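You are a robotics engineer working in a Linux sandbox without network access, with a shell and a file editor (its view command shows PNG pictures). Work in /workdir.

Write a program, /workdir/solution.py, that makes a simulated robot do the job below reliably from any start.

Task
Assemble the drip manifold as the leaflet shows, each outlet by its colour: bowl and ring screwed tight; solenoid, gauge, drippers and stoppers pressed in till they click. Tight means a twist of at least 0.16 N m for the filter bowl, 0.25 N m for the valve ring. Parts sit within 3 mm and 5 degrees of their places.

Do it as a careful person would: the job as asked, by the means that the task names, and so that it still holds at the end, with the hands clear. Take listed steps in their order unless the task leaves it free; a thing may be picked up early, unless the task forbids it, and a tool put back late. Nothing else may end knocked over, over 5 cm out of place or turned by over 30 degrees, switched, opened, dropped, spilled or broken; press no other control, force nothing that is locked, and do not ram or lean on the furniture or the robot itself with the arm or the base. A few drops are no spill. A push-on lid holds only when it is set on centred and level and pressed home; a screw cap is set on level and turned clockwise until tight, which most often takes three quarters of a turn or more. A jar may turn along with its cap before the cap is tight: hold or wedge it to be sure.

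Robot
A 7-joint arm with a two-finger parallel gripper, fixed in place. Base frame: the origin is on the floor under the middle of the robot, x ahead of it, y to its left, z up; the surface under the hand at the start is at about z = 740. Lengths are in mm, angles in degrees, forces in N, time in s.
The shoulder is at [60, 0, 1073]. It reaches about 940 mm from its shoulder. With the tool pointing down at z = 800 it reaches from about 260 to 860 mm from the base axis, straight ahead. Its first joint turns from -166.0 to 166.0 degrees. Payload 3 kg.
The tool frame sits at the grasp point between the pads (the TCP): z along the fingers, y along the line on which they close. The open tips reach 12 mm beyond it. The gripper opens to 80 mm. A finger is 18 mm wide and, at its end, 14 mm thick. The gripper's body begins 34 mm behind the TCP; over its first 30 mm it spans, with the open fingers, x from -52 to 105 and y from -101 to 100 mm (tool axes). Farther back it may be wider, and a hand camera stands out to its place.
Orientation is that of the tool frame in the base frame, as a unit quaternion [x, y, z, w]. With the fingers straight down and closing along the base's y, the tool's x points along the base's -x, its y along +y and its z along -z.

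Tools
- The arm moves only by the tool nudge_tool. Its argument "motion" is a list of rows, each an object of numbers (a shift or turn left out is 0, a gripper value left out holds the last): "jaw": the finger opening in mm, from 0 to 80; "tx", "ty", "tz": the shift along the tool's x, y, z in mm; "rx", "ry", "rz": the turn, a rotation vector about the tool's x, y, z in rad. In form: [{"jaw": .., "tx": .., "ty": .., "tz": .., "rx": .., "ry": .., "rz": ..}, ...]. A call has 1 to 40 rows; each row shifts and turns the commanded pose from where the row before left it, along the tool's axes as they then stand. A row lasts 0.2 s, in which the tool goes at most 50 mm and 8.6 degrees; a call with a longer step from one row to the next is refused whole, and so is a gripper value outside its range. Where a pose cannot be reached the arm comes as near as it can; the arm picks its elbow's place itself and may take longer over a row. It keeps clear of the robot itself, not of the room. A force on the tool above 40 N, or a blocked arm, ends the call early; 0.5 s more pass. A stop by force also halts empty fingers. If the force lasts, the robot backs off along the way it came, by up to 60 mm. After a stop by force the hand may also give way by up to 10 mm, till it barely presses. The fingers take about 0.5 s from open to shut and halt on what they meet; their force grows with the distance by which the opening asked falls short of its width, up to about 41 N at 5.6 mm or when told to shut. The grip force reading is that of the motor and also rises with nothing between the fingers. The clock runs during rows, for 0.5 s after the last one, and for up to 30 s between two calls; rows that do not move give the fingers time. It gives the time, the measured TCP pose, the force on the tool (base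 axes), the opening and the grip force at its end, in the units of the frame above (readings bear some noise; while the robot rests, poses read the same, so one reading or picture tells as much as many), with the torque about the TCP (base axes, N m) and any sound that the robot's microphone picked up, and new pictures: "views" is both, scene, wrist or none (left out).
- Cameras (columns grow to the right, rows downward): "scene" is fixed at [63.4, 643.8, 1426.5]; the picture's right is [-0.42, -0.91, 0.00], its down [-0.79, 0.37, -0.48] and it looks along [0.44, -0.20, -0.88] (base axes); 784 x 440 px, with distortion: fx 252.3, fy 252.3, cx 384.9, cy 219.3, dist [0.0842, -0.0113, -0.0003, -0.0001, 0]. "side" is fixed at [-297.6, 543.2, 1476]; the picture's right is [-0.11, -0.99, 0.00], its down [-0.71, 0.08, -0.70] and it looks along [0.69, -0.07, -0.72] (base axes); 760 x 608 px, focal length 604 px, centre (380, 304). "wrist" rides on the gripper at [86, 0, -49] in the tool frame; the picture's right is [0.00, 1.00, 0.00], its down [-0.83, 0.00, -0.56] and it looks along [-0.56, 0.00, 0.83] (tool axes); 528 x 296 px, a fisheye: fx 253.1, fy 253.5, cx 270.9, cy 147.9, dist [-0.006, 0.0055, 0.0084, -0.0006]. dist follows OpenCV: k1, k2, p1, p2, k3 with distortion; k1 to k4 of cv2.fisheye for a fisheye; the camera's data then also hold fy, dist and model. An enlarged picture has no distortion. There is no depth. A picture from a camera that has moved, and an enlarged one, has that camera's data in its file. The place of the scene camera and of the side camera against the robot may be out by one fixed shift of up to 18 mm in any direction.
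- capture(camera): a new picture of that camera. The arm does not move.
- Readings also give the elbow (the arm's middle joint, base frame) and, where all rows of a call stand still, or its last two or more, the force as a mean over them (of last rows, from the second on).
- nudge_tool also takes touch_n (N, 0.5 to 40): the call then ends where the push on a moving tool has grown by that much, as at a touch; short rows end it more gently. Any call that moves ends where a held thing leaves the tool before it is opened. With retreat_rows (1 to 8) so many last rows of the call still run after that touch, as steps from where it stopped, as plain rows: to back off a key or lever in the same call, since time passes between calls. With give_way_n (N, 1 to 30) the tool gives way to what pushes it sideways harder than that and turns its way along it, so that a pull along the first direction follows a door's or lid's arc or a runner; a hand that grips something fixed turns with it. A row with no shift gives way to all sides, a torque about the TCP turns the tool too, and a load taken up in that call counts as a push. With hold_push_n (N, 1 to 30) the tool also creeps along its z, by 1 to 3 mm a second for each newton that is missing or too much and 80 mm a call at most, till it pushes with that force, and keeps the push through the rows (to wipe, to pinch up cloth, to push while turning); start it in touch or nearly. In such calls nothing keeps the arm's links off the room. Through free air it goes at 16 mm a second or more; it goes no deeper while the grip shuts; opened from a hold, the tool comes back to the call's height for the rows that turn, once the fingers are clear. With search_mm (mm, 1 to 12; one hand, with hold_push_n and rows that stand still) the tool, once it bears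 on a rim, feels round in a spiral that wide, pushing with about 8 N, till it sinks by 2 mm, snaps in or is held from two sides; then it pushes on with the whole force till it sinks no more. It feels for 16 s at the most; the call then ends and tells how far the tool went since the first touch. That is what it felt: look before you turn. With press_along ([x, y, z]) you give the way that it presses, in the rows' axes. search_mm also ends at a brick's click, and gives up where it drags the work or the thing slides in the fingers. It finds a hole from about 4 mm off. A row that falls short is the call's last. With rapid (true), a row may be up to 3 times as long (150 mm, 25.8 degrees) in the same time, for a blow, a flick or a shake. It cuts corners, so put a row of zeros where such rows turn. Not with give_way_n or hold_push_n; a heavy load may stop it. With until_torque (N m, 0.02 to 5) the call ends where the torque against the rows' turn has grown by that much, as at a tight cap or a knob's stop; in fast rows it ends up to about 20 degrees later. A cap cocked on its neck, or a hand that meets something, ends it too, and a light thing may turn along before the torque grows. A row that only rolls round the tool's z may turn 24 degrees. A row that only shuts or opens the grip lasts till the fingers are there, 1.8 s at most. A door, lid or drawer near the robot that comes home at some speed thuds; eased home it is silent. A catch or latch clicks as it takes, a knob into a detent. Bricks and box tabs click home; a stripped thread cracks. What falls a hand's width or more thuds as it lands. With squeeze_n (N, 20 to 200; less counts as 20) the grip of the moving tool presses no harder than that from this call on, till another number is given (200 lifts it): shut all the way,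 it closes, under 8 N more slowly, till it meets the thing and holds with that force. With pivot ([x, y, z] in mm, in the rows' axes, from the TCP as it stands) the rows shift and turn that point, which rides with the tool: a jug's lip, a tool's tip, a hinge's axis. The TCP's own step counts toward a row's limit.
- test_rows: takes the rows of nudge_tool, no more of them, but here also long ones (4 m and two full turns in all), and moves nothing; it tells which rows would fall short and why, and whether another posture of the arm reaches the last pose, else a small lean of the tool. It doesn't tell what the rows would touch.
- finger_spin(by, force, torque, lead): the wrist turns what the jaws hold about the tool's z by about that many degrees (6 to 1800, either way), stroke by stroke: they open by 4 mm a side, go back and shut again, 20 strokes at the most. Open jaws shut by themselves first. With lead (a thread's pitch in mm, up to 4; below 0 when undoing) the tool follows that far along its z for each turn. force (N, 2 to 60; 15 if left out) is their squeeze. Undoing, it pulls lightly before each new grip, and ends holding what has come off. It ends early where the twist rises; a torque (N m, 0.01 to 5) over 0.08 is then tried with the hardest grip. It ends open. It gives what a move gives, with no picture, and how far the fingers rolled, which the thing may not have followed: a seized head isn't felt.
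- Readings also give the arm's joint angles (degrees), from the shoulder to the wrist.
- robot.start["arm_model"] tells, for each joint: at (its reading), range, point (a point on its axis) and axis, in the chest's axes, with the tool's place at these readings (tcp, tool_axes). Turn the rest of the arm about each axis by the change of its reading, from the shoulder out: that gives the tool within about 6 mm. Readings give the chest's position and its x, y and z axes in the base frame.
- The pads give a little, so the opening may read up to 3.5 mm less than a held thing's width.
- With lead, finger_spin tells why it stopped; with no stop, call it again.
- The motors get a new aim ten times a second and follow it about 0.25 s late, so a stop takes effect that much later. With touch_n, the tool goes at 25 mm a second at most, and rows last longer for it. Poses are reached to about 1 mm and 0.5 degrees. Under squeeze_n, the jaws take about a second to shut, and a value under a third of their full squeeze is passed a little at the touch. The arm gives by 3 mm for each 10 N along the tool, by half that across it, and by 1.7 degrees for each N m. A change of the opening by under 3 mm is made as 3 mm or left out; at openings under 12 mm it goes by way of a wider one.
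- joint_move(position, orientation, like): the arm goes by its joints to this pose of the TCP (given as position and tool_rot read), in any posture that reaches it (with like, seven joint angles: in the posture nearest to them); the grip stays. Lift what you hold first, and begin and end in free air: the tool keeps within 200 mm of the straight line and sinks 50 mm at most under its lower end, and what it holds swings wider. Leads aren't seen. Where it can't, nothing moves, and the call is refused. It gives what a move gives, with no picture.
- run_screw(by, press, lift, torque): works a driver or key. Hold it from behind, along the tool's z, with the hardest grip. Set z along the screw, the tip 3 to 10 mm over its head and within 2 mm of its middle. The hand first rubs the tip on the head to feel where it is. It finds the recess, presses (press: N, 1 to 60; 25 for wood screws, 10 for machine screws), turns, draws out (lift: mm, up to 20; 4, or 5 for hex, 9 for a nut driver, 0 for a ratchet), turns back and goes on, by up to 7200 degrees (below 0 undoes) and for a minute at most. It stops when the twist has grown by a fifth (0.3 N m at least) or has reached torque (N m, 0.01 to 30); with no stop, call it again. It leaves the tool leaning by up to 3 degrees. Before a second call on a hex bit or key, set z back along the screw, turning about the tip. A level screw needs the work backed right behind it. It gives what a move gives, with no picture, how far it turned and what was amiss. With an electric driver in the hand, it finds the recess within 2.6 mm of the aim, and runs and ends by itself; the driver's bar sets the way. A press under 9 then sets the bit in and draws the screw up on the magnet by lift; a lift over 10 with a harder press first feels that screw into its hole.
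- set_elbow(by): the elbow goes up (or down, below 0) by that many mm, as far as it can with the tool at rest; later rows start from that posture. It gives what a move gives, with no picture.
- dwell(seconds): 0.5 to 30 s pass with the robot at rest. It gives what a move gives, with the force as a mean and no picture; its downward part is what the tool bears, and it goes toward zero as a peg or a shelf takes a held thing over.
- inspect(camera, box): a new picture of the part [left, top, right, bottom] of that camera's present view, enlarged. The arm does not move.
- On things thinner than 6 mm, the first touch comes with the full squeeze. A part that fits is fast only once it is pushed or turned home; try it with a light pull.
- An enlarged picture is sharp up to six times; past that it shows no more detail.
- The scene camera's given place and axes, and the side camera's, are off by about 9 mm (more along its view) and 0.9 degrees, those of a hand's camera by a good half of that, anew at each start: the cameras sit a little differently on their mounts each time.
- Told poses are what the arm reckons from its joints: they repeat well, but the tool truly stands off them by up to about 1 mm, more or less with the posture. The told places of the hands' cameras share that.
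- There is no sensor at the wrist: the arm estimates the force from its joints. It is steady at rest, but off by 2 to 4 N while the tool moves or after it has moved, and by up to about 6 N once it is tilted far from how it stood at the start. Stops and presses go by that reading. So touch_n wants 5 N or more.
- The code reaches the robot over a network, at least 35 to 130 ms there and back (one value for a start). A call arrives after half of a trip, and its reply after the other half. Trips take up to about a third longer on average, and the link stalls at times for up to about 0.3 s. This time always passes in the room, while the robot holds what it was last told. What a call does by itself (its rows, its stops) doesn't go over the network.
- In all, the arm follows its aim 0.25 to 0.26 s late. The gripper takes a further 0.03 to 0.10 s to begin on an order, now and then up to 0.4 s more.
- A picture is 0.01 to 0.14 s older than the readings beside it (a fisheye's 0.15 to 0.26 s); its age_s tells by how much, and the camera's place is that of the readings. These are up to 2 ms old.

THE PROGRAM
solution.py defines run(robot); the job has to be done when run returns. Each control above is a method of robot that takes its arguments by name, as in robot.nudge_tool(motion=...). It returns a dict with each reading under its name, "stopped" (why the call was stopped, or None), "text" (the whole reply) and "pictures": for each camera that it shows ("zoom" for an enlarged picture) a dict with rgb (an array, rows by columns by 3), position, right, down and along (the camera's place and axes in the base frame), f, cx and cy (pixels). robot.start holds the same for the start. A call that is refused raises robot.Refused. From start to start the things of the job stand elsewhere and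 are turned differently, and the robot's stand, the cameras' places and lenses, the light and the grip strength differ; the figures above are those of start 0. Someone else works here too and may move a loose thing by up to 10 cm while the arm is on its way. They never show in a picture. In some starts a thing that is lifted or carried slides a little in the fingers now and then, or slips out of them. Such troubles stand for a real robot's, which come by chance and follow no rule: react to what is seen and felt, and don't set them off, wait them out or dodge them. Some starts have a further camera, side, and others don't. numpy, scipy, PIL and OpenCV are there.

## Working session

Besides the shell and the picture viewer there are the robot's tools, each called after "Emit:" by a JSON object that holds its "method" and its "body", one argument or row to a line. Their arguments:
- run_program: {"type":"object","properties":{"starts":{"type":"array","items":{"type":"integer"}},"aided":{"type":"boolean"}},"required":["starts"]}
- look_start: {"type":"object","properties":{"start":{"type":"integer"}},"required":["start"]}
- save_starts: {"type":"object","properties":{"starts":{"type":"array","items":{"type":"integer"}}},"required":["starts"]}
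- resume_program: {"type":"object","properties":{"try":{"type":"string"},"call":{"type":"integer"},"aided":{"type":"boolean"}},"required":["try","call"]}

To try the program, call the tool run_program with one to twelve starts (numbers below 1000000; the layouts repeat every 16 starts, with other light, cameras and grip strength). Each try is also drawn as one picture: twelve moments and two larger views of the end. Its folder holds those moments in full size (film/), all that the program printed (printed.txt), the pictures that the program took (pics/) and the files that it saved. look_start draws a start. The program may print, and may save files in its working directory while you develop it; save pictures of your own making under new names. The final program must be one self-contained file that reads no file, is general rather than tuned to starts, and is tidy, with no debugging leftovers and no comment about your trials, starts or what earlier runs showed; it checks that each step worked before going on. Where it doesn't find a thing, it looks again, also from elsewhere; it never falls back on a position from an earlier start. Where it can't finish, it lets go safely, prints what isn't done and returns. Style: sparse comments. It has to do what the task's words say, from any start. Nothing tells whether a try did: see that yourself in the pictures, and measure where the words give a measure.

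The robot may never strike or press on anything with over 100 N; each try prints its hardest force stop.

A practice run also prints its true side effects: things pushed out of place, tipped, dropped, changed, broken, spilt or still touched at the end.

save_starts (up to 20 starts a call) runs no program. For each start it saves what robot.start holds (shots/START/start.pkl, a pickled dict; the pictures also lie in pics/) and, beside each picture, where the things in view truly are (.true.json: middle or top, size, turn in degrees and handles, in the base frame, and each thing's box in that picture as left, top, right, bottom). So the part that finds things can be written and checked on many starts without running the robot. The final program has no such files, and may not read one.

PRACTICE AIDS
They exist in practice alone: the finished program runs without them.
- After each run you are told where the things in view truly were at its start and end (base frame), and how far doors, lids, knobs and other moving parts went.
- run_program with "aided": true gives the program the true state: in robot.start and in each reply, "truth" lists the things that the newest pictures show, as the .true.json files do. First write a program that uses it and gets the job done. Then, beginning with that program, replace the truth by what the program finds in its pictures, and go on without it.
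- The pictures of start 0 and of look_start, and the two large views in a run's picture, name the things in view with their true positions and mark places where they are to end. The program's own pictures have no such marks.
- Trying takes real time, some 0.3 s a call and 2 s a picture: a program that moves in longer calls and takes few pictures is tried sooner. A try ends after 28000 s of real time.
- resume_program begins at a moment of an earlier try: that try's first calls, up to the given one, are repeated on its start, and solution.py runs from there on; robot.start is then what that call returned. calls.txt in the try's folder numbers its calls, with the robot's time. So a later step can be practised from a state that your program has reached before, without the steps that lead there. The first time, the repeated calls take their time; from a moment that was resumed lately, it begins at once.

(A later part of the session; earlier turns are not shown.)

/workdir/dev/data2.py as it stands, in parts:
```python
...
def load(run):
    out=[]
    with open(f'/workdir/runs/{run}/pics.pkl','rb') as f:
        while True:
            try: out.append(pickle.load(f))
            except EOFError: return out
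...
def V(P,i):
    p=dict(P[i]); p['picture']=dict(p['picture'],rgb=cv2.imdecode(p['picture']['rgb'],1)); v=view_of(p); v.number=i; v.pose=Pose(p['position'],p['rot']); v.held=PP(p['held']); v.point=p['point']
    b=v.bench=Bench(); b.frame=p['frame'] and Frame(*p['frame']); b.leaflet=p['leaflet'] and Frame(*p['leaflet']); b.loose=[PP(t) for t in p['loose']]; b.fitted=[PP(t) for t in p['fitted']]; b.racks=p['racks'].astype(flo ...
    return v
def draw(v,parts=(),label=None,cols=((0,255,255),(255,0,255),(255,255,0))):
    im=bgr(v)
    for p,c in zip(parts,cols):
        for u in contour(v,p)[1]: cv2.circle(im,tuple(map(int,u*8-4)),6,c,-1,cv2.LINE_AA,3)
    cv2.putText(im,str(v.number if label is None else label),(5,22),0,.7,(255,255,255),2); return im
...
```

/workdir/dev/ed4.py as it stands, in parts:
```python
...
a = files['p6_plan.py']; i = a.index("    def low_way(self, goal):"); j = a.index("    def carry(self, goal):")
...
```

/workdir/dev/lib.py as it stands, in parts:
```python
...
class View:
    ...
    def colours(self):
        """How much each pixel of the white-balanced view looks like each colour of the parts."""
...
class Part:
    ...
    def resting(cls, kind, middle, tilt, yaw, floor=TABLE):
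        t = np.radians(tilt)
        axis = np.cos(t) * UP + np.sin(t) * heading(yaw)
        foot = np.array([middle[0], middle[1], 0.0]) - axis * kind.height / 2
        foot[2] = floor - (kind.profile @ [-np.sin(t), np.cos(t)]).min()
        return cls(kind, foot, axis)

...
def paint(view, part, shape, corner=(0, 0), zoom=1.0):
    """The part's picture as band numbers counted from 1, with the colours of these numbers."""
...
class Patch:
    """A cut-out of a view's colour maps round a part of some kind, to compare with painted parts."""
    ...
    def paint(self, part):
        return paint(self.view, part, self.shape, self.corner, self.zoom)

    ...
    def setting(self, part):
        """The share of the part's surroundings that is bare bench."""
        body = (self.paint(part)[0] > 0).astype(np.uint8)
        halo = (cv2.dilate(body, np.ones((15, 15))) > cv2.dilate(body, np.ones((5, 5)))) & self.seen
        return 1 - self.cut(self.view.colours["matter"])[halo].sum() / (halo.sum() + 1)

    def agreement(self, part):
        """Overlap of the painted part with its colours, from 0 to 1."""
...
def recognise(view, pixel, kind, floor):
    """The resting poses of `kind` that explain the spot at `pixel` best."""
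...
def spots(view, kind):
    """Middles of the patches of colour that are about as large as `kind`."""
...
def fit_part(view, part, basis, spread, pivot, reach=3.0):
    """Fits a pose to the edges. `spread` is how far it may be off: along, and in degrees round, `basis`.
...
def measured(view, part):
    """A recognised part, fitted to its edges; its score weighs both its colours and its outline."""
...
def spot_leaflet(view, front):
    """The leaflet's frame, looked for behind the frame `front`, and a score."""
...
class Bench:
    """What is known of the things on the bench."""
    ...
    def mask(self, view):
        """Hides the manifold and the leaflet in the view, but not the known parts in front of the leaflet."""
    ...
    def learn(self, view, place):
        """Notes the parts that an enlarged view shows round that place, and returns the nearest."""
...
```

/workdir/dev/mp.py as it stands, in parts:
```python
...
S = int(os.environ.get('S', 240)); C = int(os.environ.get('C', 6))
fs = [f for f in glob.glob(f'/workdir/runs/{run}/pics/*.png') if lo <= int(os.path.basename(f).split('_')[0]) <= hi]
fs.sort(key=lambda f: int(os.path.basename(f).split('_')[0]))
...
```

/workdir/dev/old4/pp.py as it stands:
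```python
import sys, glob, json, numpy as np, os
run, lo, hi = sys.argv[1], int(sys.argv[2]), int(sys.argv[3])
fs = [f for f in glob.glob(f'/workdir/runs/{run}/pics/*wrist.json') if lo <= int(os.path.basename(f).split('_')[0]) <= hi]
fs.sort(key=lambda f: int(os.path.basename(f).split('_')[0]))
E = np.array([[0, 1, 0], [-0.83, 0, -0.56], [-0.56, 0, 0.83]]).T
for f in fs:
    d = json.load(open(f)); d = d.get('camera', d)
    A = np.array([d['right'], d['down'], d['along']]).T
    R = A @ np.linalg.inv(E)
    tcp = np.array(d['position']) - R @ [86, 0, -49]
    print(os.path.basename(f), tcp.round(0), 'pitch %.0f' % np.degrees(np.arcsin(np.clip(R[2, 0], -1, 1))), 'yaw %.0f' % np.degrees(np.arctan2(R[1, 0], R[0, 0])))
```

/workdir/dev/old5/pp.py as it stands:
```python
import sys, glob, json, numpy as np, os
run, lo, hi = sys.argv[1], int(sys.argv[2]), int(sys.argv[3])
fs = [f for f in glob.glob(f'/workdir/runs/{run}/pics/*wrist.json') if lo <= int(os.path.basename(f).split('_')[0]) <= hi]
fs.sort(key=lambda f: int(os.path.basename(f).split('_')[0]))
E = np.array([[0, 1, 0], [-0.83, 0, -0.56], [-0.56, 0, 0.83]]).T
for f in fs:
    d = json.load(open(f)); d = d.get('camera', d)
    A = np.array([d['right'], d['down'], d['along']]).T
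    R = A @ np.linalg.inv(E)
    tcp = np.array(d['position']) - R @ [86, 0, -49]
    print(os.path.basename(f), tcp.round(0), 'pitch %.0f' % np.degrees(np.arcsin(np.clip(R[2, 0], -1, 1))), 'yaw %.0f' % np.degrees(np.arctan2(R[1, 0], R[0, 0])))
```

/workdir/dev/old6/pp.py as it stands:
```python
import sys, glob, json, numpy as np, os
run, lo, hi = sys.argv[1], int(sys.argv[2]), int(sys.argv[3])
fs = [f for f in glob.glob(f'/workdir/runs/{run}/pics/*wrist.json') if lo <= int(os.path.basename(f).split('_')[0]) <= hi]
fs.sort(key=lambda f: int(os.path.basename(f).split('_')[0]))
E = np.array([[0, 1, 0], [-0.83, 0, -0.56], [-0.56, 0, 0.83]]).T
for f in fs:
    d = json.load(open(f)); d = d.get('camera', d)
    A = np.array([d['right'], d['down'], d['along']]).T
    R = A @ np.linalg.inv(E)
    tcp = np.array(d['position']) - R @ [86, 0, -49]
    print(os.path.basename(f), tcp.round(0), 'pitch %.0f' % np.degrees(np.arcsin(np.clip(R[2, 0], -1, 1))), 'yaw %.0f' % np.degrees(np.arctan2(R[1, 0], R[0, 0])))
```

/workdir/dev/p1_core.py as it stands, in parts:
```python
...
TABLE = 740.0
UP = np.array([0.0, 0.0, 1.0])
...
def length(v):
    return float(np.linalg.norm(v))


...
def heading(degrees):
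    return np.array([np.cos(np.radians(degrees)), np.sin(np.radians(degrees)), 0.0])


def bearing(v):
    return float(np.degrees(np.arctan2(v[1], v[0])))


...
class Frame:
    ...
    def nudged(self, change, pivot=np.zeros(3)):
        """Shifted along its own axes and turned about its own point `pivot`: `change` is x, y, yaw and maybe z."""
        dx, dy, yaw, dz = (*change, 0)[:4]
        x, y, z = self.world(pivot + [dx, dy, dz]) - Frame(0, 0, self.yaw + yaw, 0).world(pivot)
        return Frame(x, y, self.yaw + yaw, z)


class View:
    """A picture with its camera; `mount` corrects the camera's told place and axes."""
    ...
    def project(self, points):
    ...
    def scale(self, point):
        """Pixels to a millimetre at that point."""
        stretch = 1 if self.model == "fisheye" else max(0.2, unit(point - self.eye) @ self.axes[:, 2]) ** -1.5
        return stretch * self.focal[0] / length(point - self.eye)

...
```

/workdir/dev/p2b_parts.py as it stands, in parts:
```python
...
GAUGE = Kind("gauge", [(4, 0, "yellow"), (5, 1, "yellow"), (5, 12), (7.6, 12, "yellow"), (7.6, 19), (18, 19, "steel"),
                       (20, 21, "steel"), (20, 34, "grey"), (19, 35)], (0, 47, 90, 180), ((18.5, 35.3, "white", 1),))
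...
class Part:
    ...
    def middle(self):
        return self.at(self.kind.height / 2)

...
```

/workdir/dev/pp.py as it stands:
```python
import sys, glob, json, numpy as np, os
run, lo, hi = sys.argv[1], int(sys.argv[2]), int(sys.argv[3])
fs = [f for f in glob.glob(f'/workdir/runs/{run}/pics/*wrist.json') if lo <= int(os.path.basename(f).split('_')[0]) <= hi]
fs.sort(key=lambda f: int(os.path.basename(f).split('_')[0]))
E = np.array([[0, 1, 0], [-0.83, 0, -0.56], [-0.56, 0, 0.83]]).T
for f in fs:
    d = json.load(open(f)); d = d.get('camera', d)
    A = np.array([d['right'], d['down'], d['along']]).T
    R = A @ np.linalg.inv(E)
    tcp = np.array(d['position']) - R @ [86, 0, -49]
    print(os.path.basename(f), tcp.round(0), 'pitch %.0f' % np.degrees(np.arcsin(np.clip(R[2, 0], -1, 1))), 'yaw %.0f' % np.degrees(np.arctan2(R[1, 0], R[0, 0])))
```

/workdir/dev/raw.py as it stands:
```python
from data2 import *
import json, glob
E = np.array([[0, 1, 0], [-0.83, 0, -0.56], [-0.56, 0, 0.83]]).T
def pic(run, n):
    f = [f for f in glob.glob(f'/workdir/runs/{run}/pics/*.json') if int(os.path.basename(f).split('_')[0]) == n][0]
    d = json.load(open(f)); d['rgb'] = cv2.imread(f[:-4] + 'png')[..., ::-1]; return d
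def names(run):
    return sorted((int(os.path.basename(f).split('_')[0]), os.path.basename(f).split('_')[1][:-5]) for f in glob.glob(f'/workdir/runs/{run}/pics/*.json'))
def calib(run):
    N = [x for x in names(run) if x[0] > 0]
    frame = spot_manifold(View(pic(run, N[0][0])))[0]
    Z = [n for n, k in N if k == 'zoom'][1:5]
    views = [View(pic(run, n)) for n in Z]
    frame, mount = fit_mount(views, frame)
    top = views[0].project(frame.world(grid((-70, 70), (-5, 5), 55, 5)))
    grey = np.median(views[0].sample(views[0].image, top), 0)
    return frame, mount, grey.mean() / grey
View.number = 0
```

View /workdir/m0.png

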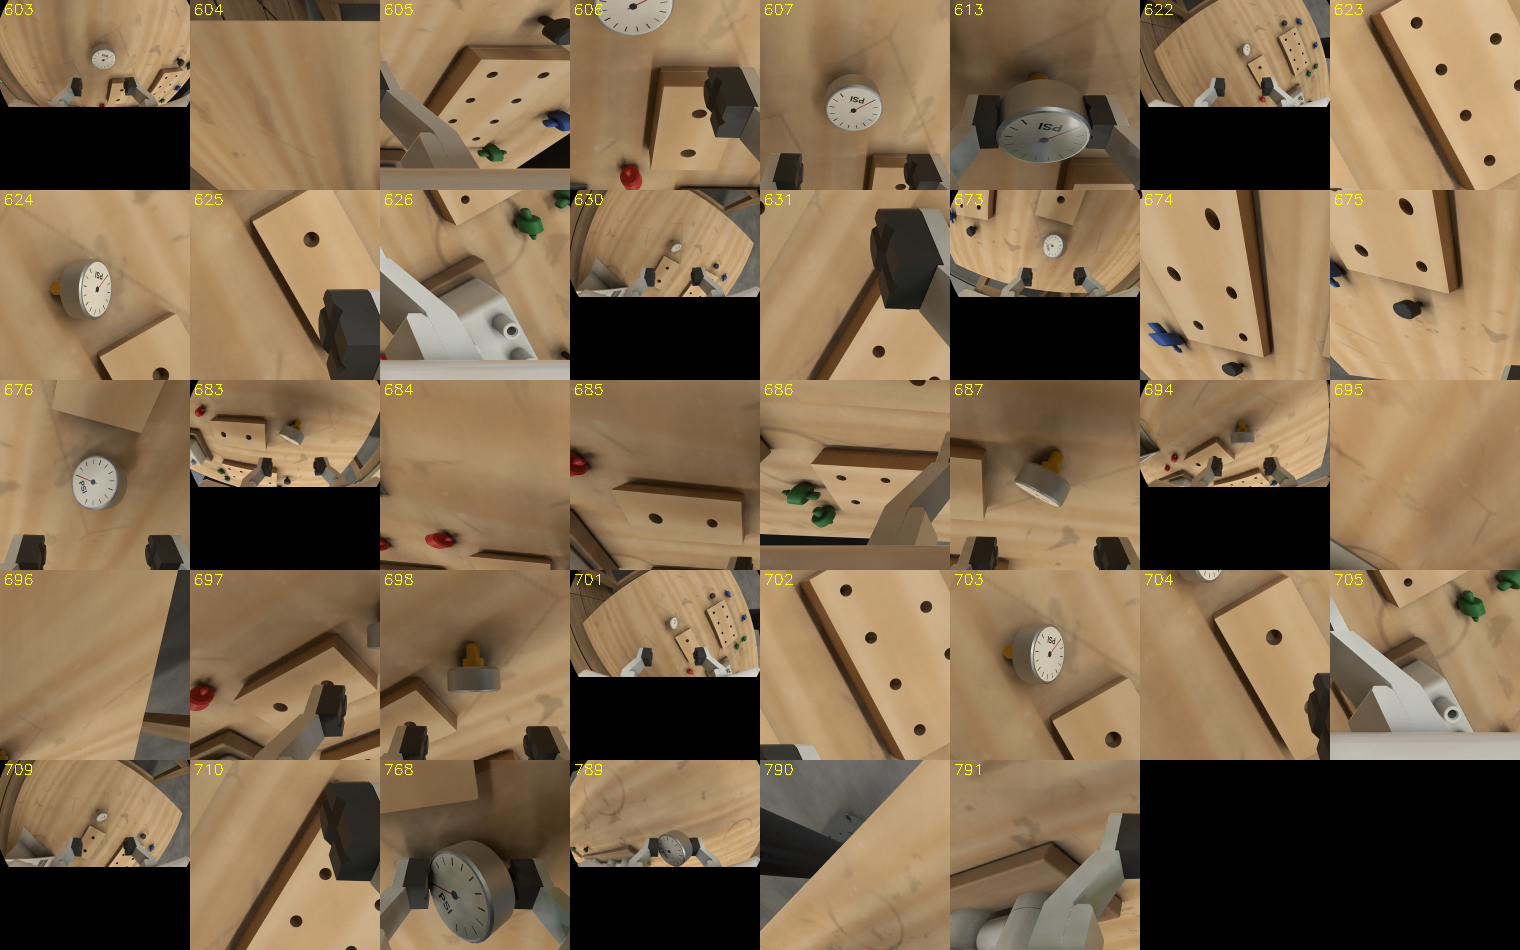

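```bash
cd /workdir/dev; export OMP_NUM_THREADS=1 OPENBLAS_NUM_THREADS=1; grep -n "GAUGE = " -A6 p2b_parts.py; cat > s275.py <<'EOF'
from raw import *
run='037_start275'
frame,mount,gain=calib(run)
b=Bench(); b.frame=frame
N=[n for n,k in names(run) if n>0 and k=='wrist']
b.leaflet,sc=spot_leaflet(View(pic(run,N[1]),mount),frame.nudged([-130,210,0]))
ims=[]
for n,place in ((607,(671,-379,758)),(624,(628,-338,758)),(676,(628,-338,758)),(687,(628,-338,758)),(698,(628,-338,758)),(703,(628,-338,758))):
    v=b.mask(View(pic(run,n),mount,gain)); v.number=n; place=np.array(place,float)
    sp=spots(v,GAUGE); print(n,'spots',[s.round() for s in sp],'place px',v.project(place).round())
    best=[]
    for px in sp:
        if length(px-v.project(place))<36*v.scale(place):
            for p in recognise(v,px,GAUGE,TABLE):
                m=measured(v,p); pa=Patch(v,GAUGE,m.middle)
                print('    rec',p.middle.round(),round(p.tilt),round(bearing(p.axis)),'%.2f'%p.score,'-> meas',m.middle.round(),round(m.tilt),round(bearing(m.axis)),'%.2f'%m.score,'agree %.2f setting %.2f'%(pa.agreement(m),pa.setting(m))); best.append(m)
    best.sort(key=lambda p:-p.score)
    im=draw(v,best[:1]); c=v.colours
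    mp=(np.dstack([c['white'],c['steel'],c['yellow']])*255).astype(np.uint8)
    ims.append(np.vstack([cv2.resize(im,(260,260)),cv2.resize(mp,(260,260))]))
cv2.imwrite('/workdir/m0.png',np.hstack(ims))
EOF
python3 s275.py
```

```text
44:GAUGE = Kind("gauge", [(4, 0, "yellow"), (5, 1, "yellow"), (5, 12), (7.6, 12, "yellow"), (7.6, 19), (18, 19, "steel"),
45-                       (20, 21, "steel"), (20, 34, "grey"), (19, 35)], (0, 47, 90, 180), ((18.5, 35.3, "white", 1),))
46-STOPPER = plain("black stopper", "black", [(3, 0), (4, 1), (4, 11), (9, 11), (10, 12), (10, 22), (8.5, 23.5)],
47-                (0, 90, 61, 180))
48-FITTINGS = {"red": dripper("red"), "green": dripper("green"), "blue": dripper("blue"), "black": STOPPER}
49-KINDS = [SCREEN, BOWL, DIAPHRAGM, SPRING, BONNET, RING, SOLENOID, GAUGE, *FITTINGS.values()]
50-
607 spots [array([305., 483.]), array([486., 491.]), array([ 63., 503.]), array([262., 300.])] place px [257. 268.]
    rec [ 670. -378.  758.] 0 0 0.86 -> meas [ 671. -379.  757.] 0 41 0.70 agree 0.85 setting 1.00
    rec [ 667. -360.  760.] 90 -74 0.81 -> meas [ 668. -360.  760.] 91 -76 0.62 agree 0.88 setting 1.00
    rec [ 669. -361.  758.] 180 0 0.23 -> meas [ 669. -359.  758.] 180 -81 0.23 agree 0.27 setting 1.00
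624 spots [array([257., 272.])] place px [253. 278.]
    rec [ 634. -343.  755.] 47 152 0.64 -> meas [ 637. -344.  755.] 49 150 0.49 agree 0.41 setting 1.00
    rec [ 619. -336.  755.] 47 -24 0.57 -> meas [ 617. -336.  755.] 47 -21 0.25 agree 0.37 setting 0.96
    rec [ 628. -340.  758.] 0 0 0.20 -> meas [ 627. -341.  758.] 0 105 0.19 agree 0.21 setting 0.98
    rec [ 626. -338.  758.] 180 0 0.19 -> meas [ 629. -338.  757.] 180 -178 0.16 agree 0.23 setting 0.98
676 spots [array([470., 484.]), array([ 62., 484.]), array([266., 286.])] place px [268. 277.]
    rec [ 621. -344.  755.] 47 36 0.87 -> meas [ 622. -344.  755.] 47 32 0.60 agree 0.89 setting 1.00
    rec [ 635. -339.  755.] 47 180 0.85 -> meas [ 636. -341.  755.] 47 162 0.66 agree 0.88 setting 1.00
    rec [ 629. -335.  758.] 0 0 0.76 -> meas [ 630. -335.  757.] 0 -108 0.51 agree 0.68 setting 1.00
    rec [ 631. -348.  758.] 180 0 0.25 -> meas [ 631. -348.  757.] 180 -59 0.21 agree 0.28 setting 1.00
687 spots [array([277., 277.]), array([ 43., 194.])] place px [248. 294.]
    rec [ 637. -344.  755.] 47 160 0.64 -> meas [ 638. -344.  755.] 49 149 0.52 agree 0.52 setting 0.99
    rec [ 644. -342.  760.] 90 176 0.60 -> meas [ 644. -342.  760.] 90 168 0.41 agree 0.64 setting 1.00
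    rec [ 628. -346.  758.] 180 0 0.08 -> meas [ 630. -348.  757.] 180 -67 0.06 agree 0.08 setting 0.99
    rec [ 640. -343.  758.] 0 0 0.08 -> meas [ 643. -343.  757.] 0 146 0.14 agree 0.08 setting 1.00
698 spots [array([ 51., 336.]), array([282., 309.]), array([252., 237.])] place px [258. 310.]
    rec [ 642. -347.  760.] 90 160 0.63 -> meas [ 640. -347.  760.] 90 160 0.44 agree 0.68 setting 1.00
    rec [ 630. -343.  755.] 47 -168 0.21 -> meas [ 631. -343.  755.] 47 -169 0.22 agree 0.23 setting 0.96
    rec [ 618. -340.  758.] 180 0 0.10 -> meas [ 618. -340.  757.] 180 -39 0.05 agree 0.12 setting 0.92
    rec [ 631. -346.  758.] 0 0 0.05 -> meas [ 629. -345.  758.] 0 -165 0.12 agree 0.06 setting 0.94
    rec [ 644. -346.  758.] 180 0 0.18 -> meas [ 641. -347.  758.] 180 -140 0.08 agree 0.19 setting 0.93
    rec [ 657. -354.  760.] 90 144 0.15 -> meas [ 657. -353.  760.] 90 142 0.11 agree 0.18 setting 0.96
    rec [ 653. -351.  758.] 0 0 0.02 -> meas [ 655. -350.  758.] 0 156 0.11 agree 0.02 setting 0.96
703 spots [array([266., 231.])] place px [260. 234.]
    rec [ 634. -342.  755.] 47 148 0.62 -> meas [ 636. -342.  755.] 48 152 0.47 agree 0.69 setting 1.00
    rec [ 635. -339.  755.] 47 166 0.61 -> meas [ 637. -341.  755.] 47 162 0.39 agree 0.54 setting 1.00
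    rec [ 627. -339.  758.] 0 0 0.19 -> meas [ 627. -340.  757.] 0 -107 0.19 agree 0.21 setting 0.98
    rec [ 626. -337.  758.] 180 0 0.19 -> meas [ 629. -338.  757.] 180 -138 0.17 agree 0.24 setting 0.99
```

View /workdir/m0.png

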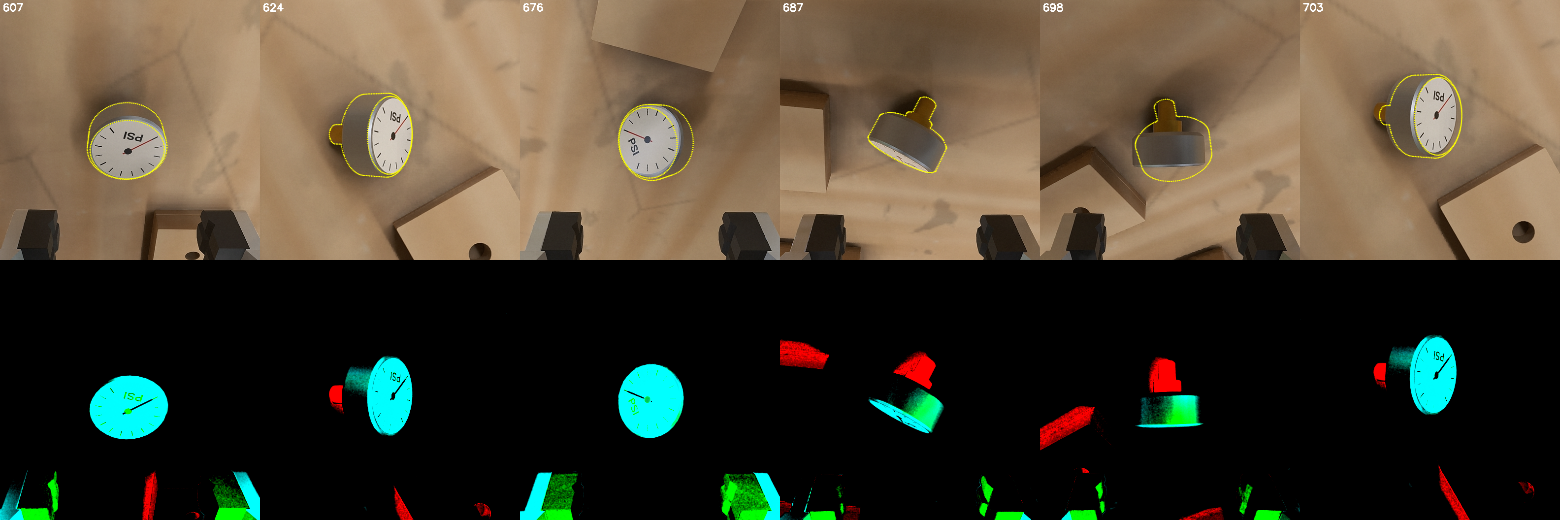

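```bash
cd /workdir/dev; export OMP_NUM_THREADS=1 OPENBLAS_NUM_THREADS=1; cat > s275b.py <<'EOF'
from raw import *
run='037_start275'
frame,mount,gain=calib(run)
for n in (624,676,687,698,703):
    v=View(pic(run,n),mount,gain)
    p=Part.resting(GAUGE,np.array([637,-344.]),47,150)
    along=heading(150); m=fit_part(v,p,np.column_stack([along,np.cross(UP,along),UP]),[3,3,.3,.1,1.5,8],p.middle,2.)
    pa=Patch(v,GAUGE,m.middle); canvas,cols=pa.paint(m); out={}
    for k in np.unique(canvas[canvas>0]):
        if cols[k] in pa.maps: o=out.setdefault(cols[k],[0,0]); o[0]+=pa.maps[cols[k]][canvas==k].sum(); o[1]+=(canvas==k).sum()
    body=canvas>0; halo=cv2.dilate(body.astype(np.uint8),np.ones((11,11),np.uint8)).astype(bool)&~body
    print(n,m.middle.round(1),round(m.tilt,1),round(bearing(m.axis)),'edge %.2f agree %.2f'%(m.score,pa.agreement(m)),{k:(round(a),b) for k,(a,b) in out.items()},'halo %.0f'%pa.own[halo].sum())
EOF
python3 s275b.py; cat > tl.py <<'EOF'
import glob,os,cv2,numpy as np,sys
run=sys.argv[1]; ranges=[tuple(map(int,a.split('-'))) for a in sys.argv[2:]]
S,C=int(os.environ.get('S',190)),int(os.environ.get('C',8)); T=[]
for f in sorted(glob.glob(f'/workdir/runs/{run}/pics/*.png'),key=lambda f:int(os.path.basename(f).split('_')[0])):
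    n=int(os.path.basename(f).split('_')[0])
    if any(a<=n<=b for a,b in ranges):
        im=cv2.imread(f); s=S/max(im.shape[:2]); im=cv2.resize(im,None,fx=s,fy=s,interpolation=cv2.INTER_AREA)
        t=np.zeros((S,S,3),np.uint8); t[:im.shape[0],:im.shape[1]]=im[:S,:S]; cv2.putText(t,str(n),(3,14),0,.5,(0,255,255),1); T.append(t)
while len(T)%C: T.append(np.zeros_like(T[0]))
cv2.imwrite('/workdir/m0.png',np.vstack([np.hstack(T[i:i+C]) for i in range(0,len(T),C)])); print(len(T))
EOF
python3 pp.py 037_start278 1090 1400; python3 tl.py 037_start278 1100-1300
```

```text
624 [ 637.2 -344.3  754.9] 49.0 149 edge 0.67 agree 0.46 {'yellow': (21, np.int64(28)), 'steel': (24, np.int64(234)), 'grey': (16, np.int64(72)), 'white': (338, np.int64(376))} halo 1
676 [ 635.8 -341.4  754.9] 46.6 148 edge 0.40 agree 0.46 {'steel': (0, np.int64(79)), 'grey': (15, np.int64(95)), 'white': (555, np.int64(591))} halo 0
687 [ 638.1 -343.4  754.9] 49.0 147 edge 0.68 agree 0.50 {'yellow': (72, np.int64(79)), 'steel': (91, np.int64(307)), 'grey': (16, np.int64(45)), 'white': (80, np.int64(117))} halo 29
698 [ 637.  -343.8  754.9] 46.8 149 edge 0.62 agree 0.51 {'yellow': (86, np.int64(99)), 'steel': (120, np.int64(327)), 'grey': (15, np.int64(32)), 'white': (23, np.int64(63))} halo 23
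703 [ 637.2 -344.2  754.8] 49.0 150 edge 0.69 agree 0.39 {'yellow': (19, np.int64(25)), 'steel': (18, np.int64(233)), 'grey': (8, np.int64(59)), 'white': (351, np.int64(401))} halo 1
1106_wrist.json [ 564. -398.  817.] pitch 45 yaw 22
1128_wrist.json [ 571. -226.  954.] pitch 30 yaw -180
1134_wrist.json [ 530. -249.  954.] pitch 30 yaw 61
1140_wrist.json [ 571. -242.  823.] pitch -0 yaw -180
1151_wrist.json [ 578. -242.  817.] pitch 19 yaw 168
1161_wrist.json [ 576. -242.  817.] pitch -20 yaw -8
1169_wrist.json [ 598. -229.  954.] pitch 30 yaw -149
1174_wrist.json [ 561. -265.  954.] pitch 30 yaw 61
1180_wrist.json [ 574. -244.  821.] pitch 0 yaw -12
1191_wrist.json [ 572. -239.  817.] pitch 37 yaw 171
1200_wrist.json [ 575. -244.  821.] pitch -0 yaw 164
1211_wrist.json [ 578. -242.  818.] pitch -28 yaw -16
1216_wrist.json [ 601. -228.  954.] pitch 30 yaw -150
1221_wrist.json [ 564. -218.  955.] pitch 30 yaw -60
1228_wrist.json [ 575. -244.  821.] pitch -0 yaw -11
1236_wrist.json [ 597. -230.  955.] pitch 30 yaw -150
1241_wrist.json [ 551. -256.  954.] pitch 30 yaw 31
1249_wrist.json [ 591. -273.  865.] pitch 30 yaw 120
1269_wrist.json [ 418. -107.  817.] pitch 20 yaw 7
1288_wrist.json [432. -98. 815.] pitch -0 yaw 165
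1303_wrist.json [ 420. -107.  816.] pitch -0 yaw -136
1321_wrist.json [ 417. -108.  817.] pitch 45 yaw 45
80
```

View /workdir/m0.png

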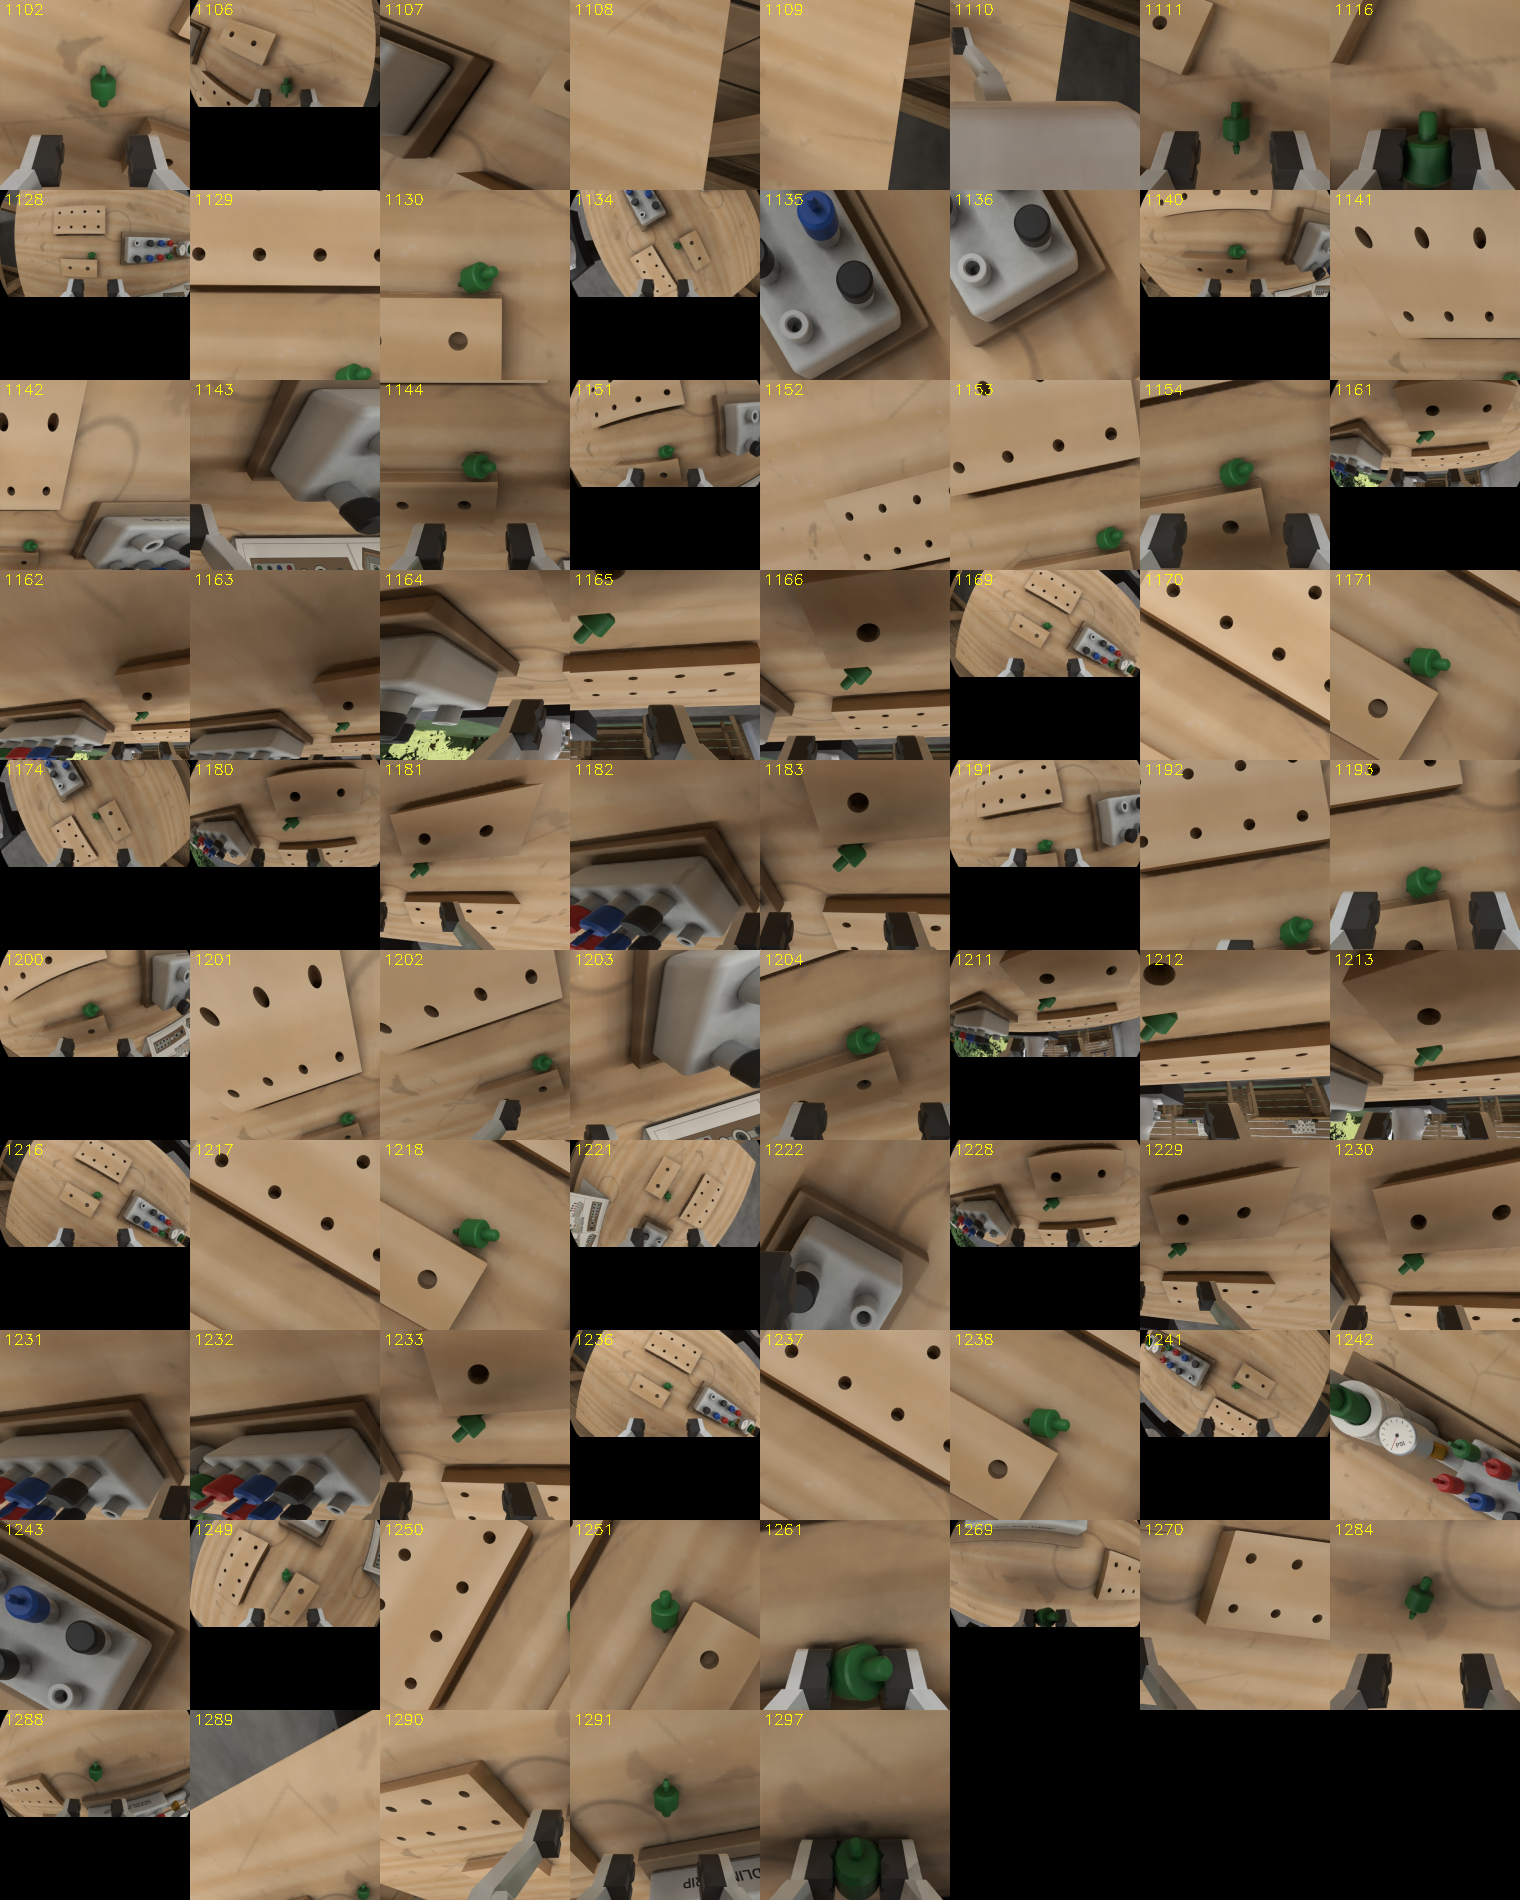

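```bash
cd /workdir/dev; export OMP_NUM_THREADS=1 OPENBLAS_NUM_THREADS=1; sed -n 262,312p final.py; sed -n 5,30p data.py; cat > gz.py <<'EOF'
from data2 import *
out=[]
for f in sorted(glob.glob('/workdir/runs/*/pics.pkl')):
    run=f.split('/')[3]
    if run<'017': continue
    P=load(run); n=0
    for i,p in enumerate(P):
        if 'study' not in p['why'] or p.get('point') is None: continue
        for t in p.get('truth') or []:
            if t['name'] in('pressure gauge','valve ring') and length((np.array(t['centre'])-p['point'])[:2])<25 and t['centre'][2]<775:
                out.append((run,i,t,p)); n+=1
    if n: print(run,n,[ (t['name'][0],t['tilt']) for r,i,t,p in out[-n:]][:12],flush=True)
pickle.dump(out,open('gz.pkl','wb')); print(len(out)); print(out[0][2])
EOF
timeout 550 python3 gz.py | cut -c1-200
```

```text
# ---------------------------------------------------------------- the parts

@dataclass(eq=False)
class Kind:
    """A turned part. `bands` are (radius, height, colour up to the next band), from its foot up.

    `rests` are the tilts at which it can lie; `marks` are discs (radius, height, colour, side that shows them).
    """
    name: str
    bands: list
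    rests: tuple
    marks: tuple = ()

    def __post_init__(self):
        self.profile = np.array([band[:2] for band in self.bands], float)
        self.colours = [band[2] if len(band) > 2 else None for band in self.bands]
        self.radius, self.height = self.profile.max(0)
        self.palette = set(self.colours) - {None}


def dripper(colour):
    outline = [(3, 0), (4, 1), (4, 11), (9, 11), (10, 12), (10, 24), (8, 26), (2, 26), (2, 31), (2.8, 31), (1.8, 36)]
    return Kind(colour + " dripper", [(r, h, colour) for r, h in outline], (90, 0))


def plain(name, colour, outline, rests, marks=()):
    return Kind(name, [(r, h, colour) for r, h in outline], rests, marks)


SCREEN = Kind("filter screen", [(11, 0, "yellow"), (12, 1, "yellow"), (12, 8), (11.6, 8, "grey"), (11.6, 61.5),
                                (12, 61.5, "yellow"), (12, 69, "yellow"), (11, 70)], (0, 90))
BOWL = plain("filter bowl", "black", [(21.5, 0), (21.5, 40), (21, 40), (21, 43), (17, 47)], (0, 90, 180))
DIAPHRAGM = plain("diaphragm", "red", [(20, 0), (20, 3), (6, 3), (6, 17), (5, 18)], (0, 135, 180))
SPRING = plain("spring", "grey", [(7.8, 0), (8.7, 0.9), (8.7, 17.1), (7.8, 18)], (0, 90), ((6.6, 18, None, 1),))
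BONNET = plain("bonnet", "green", [(24.3, 0), (24.3, 2.4), (23.7, 3), (16, 3), (16, 20), (14, 22), (11, 22),
                                   (11, 31.3), (10.3, 32)], (0, 115, 180))
RING = plain("valve ring", "white", [(29.8, 0), (29.8, 14.5), (29.3, 14.5), (29.3, 17.2), (28.5, 18)], (0, 90, 180),
             ((16.8, 17, "hole", 1), (16.8, 15, "hole", -1)))
SOLENOID = Kind("solenoid", [(5, 0, "yellow"), (6, 1, "yellow"), (6, 9), (13, 9, "yellow"), (13, 15),
                             (13.5, 15, "black"), (13.5, 45, "black"), (11.5, 47), (5, 47, "black"), (5, 50)],
                (90, 0, 180))
GAUGE = Kind("gauge", [(4, 0, "yellow"), (5, 1, "yellow"), (5, 12), (7.6, 12, "yellow"), (7.6, 19), (18, 19, "steel"),
                       (20, 21, "steel"), (20, 34, "grey"), (19, 35)], (0, 47, 90, 180), ((18.5, 35.3, "white", 1),))
STOPPER = plain("black stopper", "black", [(3, 0), (4, 1), (4, 11), (9, 11), (10, 12), (10, 22), (8.5, 23.5)],
                (0, 90, 61, 180))
FITTINGS = {"red": dripper("red"), "green": dripper("green"), "blue": dripper("blue"), "black": STOPPER}
KINDS = [SCREEN, BOWL, DIAPHRAGM, SPRING, BONNET, RING, SOLENOID, GAUGE, *FITTINGS.values()]


NAMES = {'filter screen': SCREEN, 'filter bowl': BOWL, 'valve diaphragm': DIAPHRAGM, 'diaphragm spring': SPRING, 'valve bonnet': BONNET,
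         'valve ring': RING, 'valve solenoid': SOLENOID, 'pressure gauge': GAUGE, 'red dripper': FITTINGS['red'], 'blue dripper': FITTINGS['blue'],
         'green dripper': FITTINGS['green'], 'black outlet stopper': STOPPER}
def view_of(p,mount=None,gain=None):
    v=View(p['picture'],p['mount'] if mount is None else mount,p['gain'] if gain is None else gain); v.hide(fingers(p['opening']),Pose(p['position'],p['rot'])); return v
def from_png(path):
    j=json.load(open(path[:-4]+'.json')); j['rgb']=cv2.imread(path)[:,:,::-1].copy(); return j
def truth(layout):
    out=[]
    for f in glob.glob(f'/workdir/shots/{layout%16}/pics/*true.json')+glob.glob(f'/workdir/shots/{96+layout%16 if layout%16>3 else 112+layout%16}/pics/*true.json'):
        for t in json.load(open(f))['things']:
            if t['name'] in NAMES and not any(length(p.middle[:2]-t['centre'][:2])<12 for p in out): out.append(Part.resting(NAMES[t['name']],t['centre'],t['tilt'],t['yaw']+180))
    return out
def bgr(v): return np.ascontiguousarray(np.clip(v.image,0,255)[:,:,::-1].astype(np.uint8))
017_start48 6 [('v', 0), ('p', 0), ('p', 0), ('p', 0), ('v', 0), ('p', 0)]
017_start49 11 [('v', 0), ('p', 0), ('v', 0), ('v', 180), ('v', 180), ('v', 180), ('v', 180), ('v', 180), ('v', 180), ('v', 180), ('v', 180)]
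017_start50 5 [('v', 0), ('v', 0), ('p', 0), ('v', 0), ('p', 0)]
017_start51 3 [('v', 0), ('v', 0), ('p', 0)]
017_start52 4 [('v', 0), ('p', 0), ('v', 0), ('p', 0)]
017_start53 4 [('p', 0), ('v', 0), ('v', 0), ('p', 0)]
017_start55 5 [('v', 0), ('p', 0), ('p', 0), ('v', 0), ('p', 0)]
017_start56 6 [('v', 0), ('v', 0), ('p', 0), ('p', 0), ('v', 0), ('p', 0)]
017_start57 5 [('v', 0), ('p', 0), ('p', 0), ('v', 0), ('p', 0)]
017_start59 4 [('v', 0), ('p', 0), ('v', 0), ('p', 0)]
017_start60 6 [('v', 0), ('v', 0), ('p', 0), ('p', 0), ('v', 0), ('p', 0)]
017_start62 5 [('v', 0), ('p', 0), ('p', 0), ('v', 0), ('p', 0)]
018_start66 3 [('v', 0), ('v', 0), ('p', 0)]
018_start70 2 [('v', 0), ('p', 0)]
018_start74 35 [('v', 0), ('p', 0), ('p', 0), ('p', 0), ('v', 0), ('v', 0), ('v', 0), ('p', 0), ('p', 180), ('p', 180), ('p', 90), ('p', 90)]
018_start77 3 [('v', 0), ('p', 0), ('p', 0)]
019_start66 3 [('v', 0), ('v', 0), ('p', 0)]
019_start70 10 [('v', 0), ('p', 0), ('v', 0), ('v', 0), ('v', 0), ('p', 0), ('p', 180), ('p', 180), ('p', 90), ('p', 90)]
019_start77 4 [('v', 0), ('p', 0), ('p', 0), ('p', 0)]
019_start79 5 [('v', 0), ('v', 0), ('p', 0), ('p', 0), ('p', 0)]
020_start128 8 [('v', 0), ('p', 0), ('p', 0), ('p', 0), ('v', 0), ('v', 0), ('v', 0), ('p', 0)]
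020_start129 5 [('v', 0), ('p', 0), ('p', 0), ('v', 0), ('p', 0)]
020_start130 5 [('v', 0), ('v', 0), ('p', 0), ('v', 0), ('p', 0)]
020_start131 5 [('v', 0), ('v', 0), ('p', 0), ('v', 0), ('p', 0)]
020_start132 4 [('v', 0), ('p', 0), ('v', 0), ('p', 0)]
020_start133 4 [('p', 0), ('v', 0), ('v', 0), ('p', 0)]
020_start134 4 [('v', 0), ('p', 0), ('v', 0), ('p', 0)]
020_start135 4 [('v', 0), ('p', 0), ('v', 0), ('p', 0)]
020_start136 5 [('v', 0), ('v', 0), ('p', 0), ('v', 0), ('p', 0)]
020_start137 9 [('v', 0), ('p', 0), ('p', 0), ('p', 0), ('v', 0), ('p', 0), ('p', 0), ('p', 0), ('p', 0)]
020_start141 5 [('v', 0), ('p', 0), ('p', 0), ('v', 0), ('p', 0)]
020_start143 3 [('v', 0), ('p', 0), ('p', 0)]
023_start138 4 [('v', 0), ('p', 0), ('v', 0), ('p', 0)]
023_start139 4 [('v', 0), ('p', 0), ('v', 0), ('p', 0)]
023_start140 6 [('v', 0), ('v', 0), ('p', 0), ('p', 0), ('v', 0), ('p', 0)]
023_start142 7 [('v', 0), ('p', 0), ('p', 0), ('v', 0), ('p', 0), ('p', 0), ('p', 0)]
023_start144 7 [('v', 0), ('p', 0), ('p', 0), ('p', 0), ('v', 0), ('v', 0), ('p', 0)]
023_start145 11 [('v', 0), ('p', 0), ('p', 0), ('p', 0), ('v', 0), ('p', 0), ('p', 180), ('p', 180), ('p', 180), ('p', 90), ('p', 90)]
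023_start146 5 [('v', 0), ('v', 0), ('p', 0), ('v', 0), ('p', 0)]
023_start148 4 [('v', 0), ('p', 0), ('v', 0), ('p', 0)]
023_start151 4 [('v', 0), ('p', 0), ('v', 0), ('p', 0)]
023_start153 50 [('v', 0), ('p', 0), ('p', 0), ('p', 0), ('v', 0), ('p', 0), ('p', 149), ('p', 149), ('p', 149), ('p', 149), ('p', 149), ('p', 149)]
023_start157 5 [('v', 0), ('p', 0), ('p', 0), ('v', 0), ('p', 0)]
023_start159 7 [('v', 0), ('v', 0), ('p', 0), ('p', 0), ('v', 0), ('p', 0), ('p', 0)]
025_start153 8 [('p', 149), ('p', 149), ('p', 149), ('p', 149), ('p', 180), ('p', 180), ('p', 90), ('p', 90)]
027_start3 2 [('v', 0), ('p', 0)]
028_start3 3 [('v', 0), ('p', 0), ('v', 0)]
317
{'name': 'valve ring', 'centre': [100.0, 559.0, 749.0], 'size': [60.0, 59.0, 18.0], 'yaw': -71.0, 'tilt': 0, 'foot_top_z': [740.0, 758.0]}
```

```bash
cd /workdir/dev; export OMP_NUM_THREADS=1 OPENBLAS_NUM_THREADS=1; cat > gz2.py <<'EOF'
from raw import *
import lib, collections
D=pickle.load(open('gz.pkl','rb'))
rng=np.random.default_rng(0)
sel=[d for d in D if d[2]['name'][0]=='p' and d[2]['tilt'] not in (0,149)][:30]+[d for d in D if d[2]['name'][0]=='p' and d[2]['tilt']==0][::3]+[d for d in D if d[2]['name'][0]=='v'][::5]
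views=[]
for run,i,t,p in sel:
    v=V({i:p},i); v.bench.loose=[]; v.bench.mask(v); views.append((run,i,t['name'],t['tilt'],np.array(t['centre']),v,v.bench))
run='037_start275'; frame,mount,gain=calib(run); b=Bench(); b.frame=frame; b.leaflet=frame.nudged([-130,210,0])
for n in (624,676,687,698,703): views.append((run,n,'pressure gauge',47,np.array([634,-342,755.]),b.mask(View(pic(run,n),mount,gain)),b))
def variant(c):
    GAUGE.colours[7]=c; GAUGE.palette=set(GAUGE.colours)-{None}
tot=collections.defaultdict(list)
for run,i,name,tilt,c,v,b in views:
    line=[]
    for col in ('grey','steel'):
        variant(col); b.loose=[]; p=b.learn(v,c.copy())
        ok=p is not None and p.kind is NAMES[name] and (abs(p.tilt-tilt)<12 or name[0]=='v') and length((p.middle-c)[:2])<8
        line.append((ok,p and (p.kind.name,round(p.tilt),round(p.score,2)))); tot[name[0],tilt,col].append((ok,p.score if ok else 0))
    if not all(l[0] for l in line): print(run,i,name,tilt,line,flush=True)
for k,x in sorted(tot.items()): x=np.array(x,float); print(k,int(x[:,0].sum()),'/',len(x),'%.2f'%(x[:,1].sum()/max(1,x[:,0].sum())))
EOF
timeout 570 python3 gz2.py
```

```text
018_start74 294 pressure gauge 90 [(False, None), (False, None)]
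018_start74 351 pressure gauge 90 [(False, None), (False, None)]
018_start74 431 pressure gauge 90 [(False, None), (False, None)]
018_start74 442 pressure gauge 90 [(False, None), (False, None)]
018_start74 459 pressure gauge 90 [(False, ('spring', 0, np.float64(0.5))), (True, ('gauge', 90, np.float64(0.63)))]
017_start56 23 pressure gauge 0 [(False, None), (False, None)]
017_start57 27 pressure gauge 0 [(False, None), (False, None)]
017_start59 35 pressure gauge 0 [(False, ('gauge', 47, np.float64(0.63))), (True, ('gauge', 0, np.float64(0.77)))]
017_start62 40 pressure gauge 0 [(False, ('gauge', 46, np.float64(0.68))), (False, ('gauge', 46, np.float64(0.68)))]
020_start135 25 pressure gauge 0 [(False, ('gauge', 48, np.float64(0.66))), (True, ('gauge', 0, np.float64(0.7)))]
020_start137 40 pressure gauge 0 [(False, ('gauge', 47, np.float64(0.69))), (True, ('gauge', 0, np.float64(0.7)))]
020_start143 29 pressure gauge 0 [(False, ('gauge', 47, np.float64(0.7))), (True, ('gauge', 0, np.float64(0.74)))]
023_start142 45 pressure gauge 0 [(False, ('gauge', 46, np.float64(0.66))), (True, ('gauge', 0, np.float64(0.68)))]
023_start153 29 pressure gauge 0 [(False, None), (False, None)]
023_start153 110 pressure gauge 0 [(False, ('gauge', 0, np.float64(0.61))), (True, ('gauge', 0, np.float64(0.71)))]
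028_start3 38 pressure gauge 0 [(False, ('gauge', 48, np.float64(0.67))), (True, ('gauge', 0, np.float64(0.78)))]
037_start275 624 pressure gauge 47 [(False, None), (True, ('gauge', 49, np.float64(0.67)))]
037_start275 687 pressure gauge 47 [(False, ('spring', 90, np.float64(0.54))), (True, ('gauge', 49, np.float64(0.64)))]
037_start275 698 pressure gauge 47 [(False, ('spring', 90, np.float64(0.62))), (False, ('spring', 90, np.float64(0.62)))]
037_start275 703 pressure gauge 47 [(False, None), (True, ('gauge', 49, np.float64(0.63)))]
('p', 0, 'grey') 29 / 40 0.70
('p', 0, 'steel') 36 / 40 0.74
('p', 47, 'grey') 1 / 5 0.67
('p', 47, 'steel') 4 / 5 0.66
('p', 90, 'grey') 21 / 26 0.65
('p', 90, 'steel') 22 / 26 0.66
('p', 180, 'grey') 4 / 4 0.73
('p', 180, 'steel') 4 / 4 0.74
('v', 0, 'grey') 21 / 21 0.78
('v', 0, 'steel') 21 / 21 0.78
('v', 180, 'grey') 2 / 2 0.74
('v', 180, 'steel') 2 / 2 0.74
```

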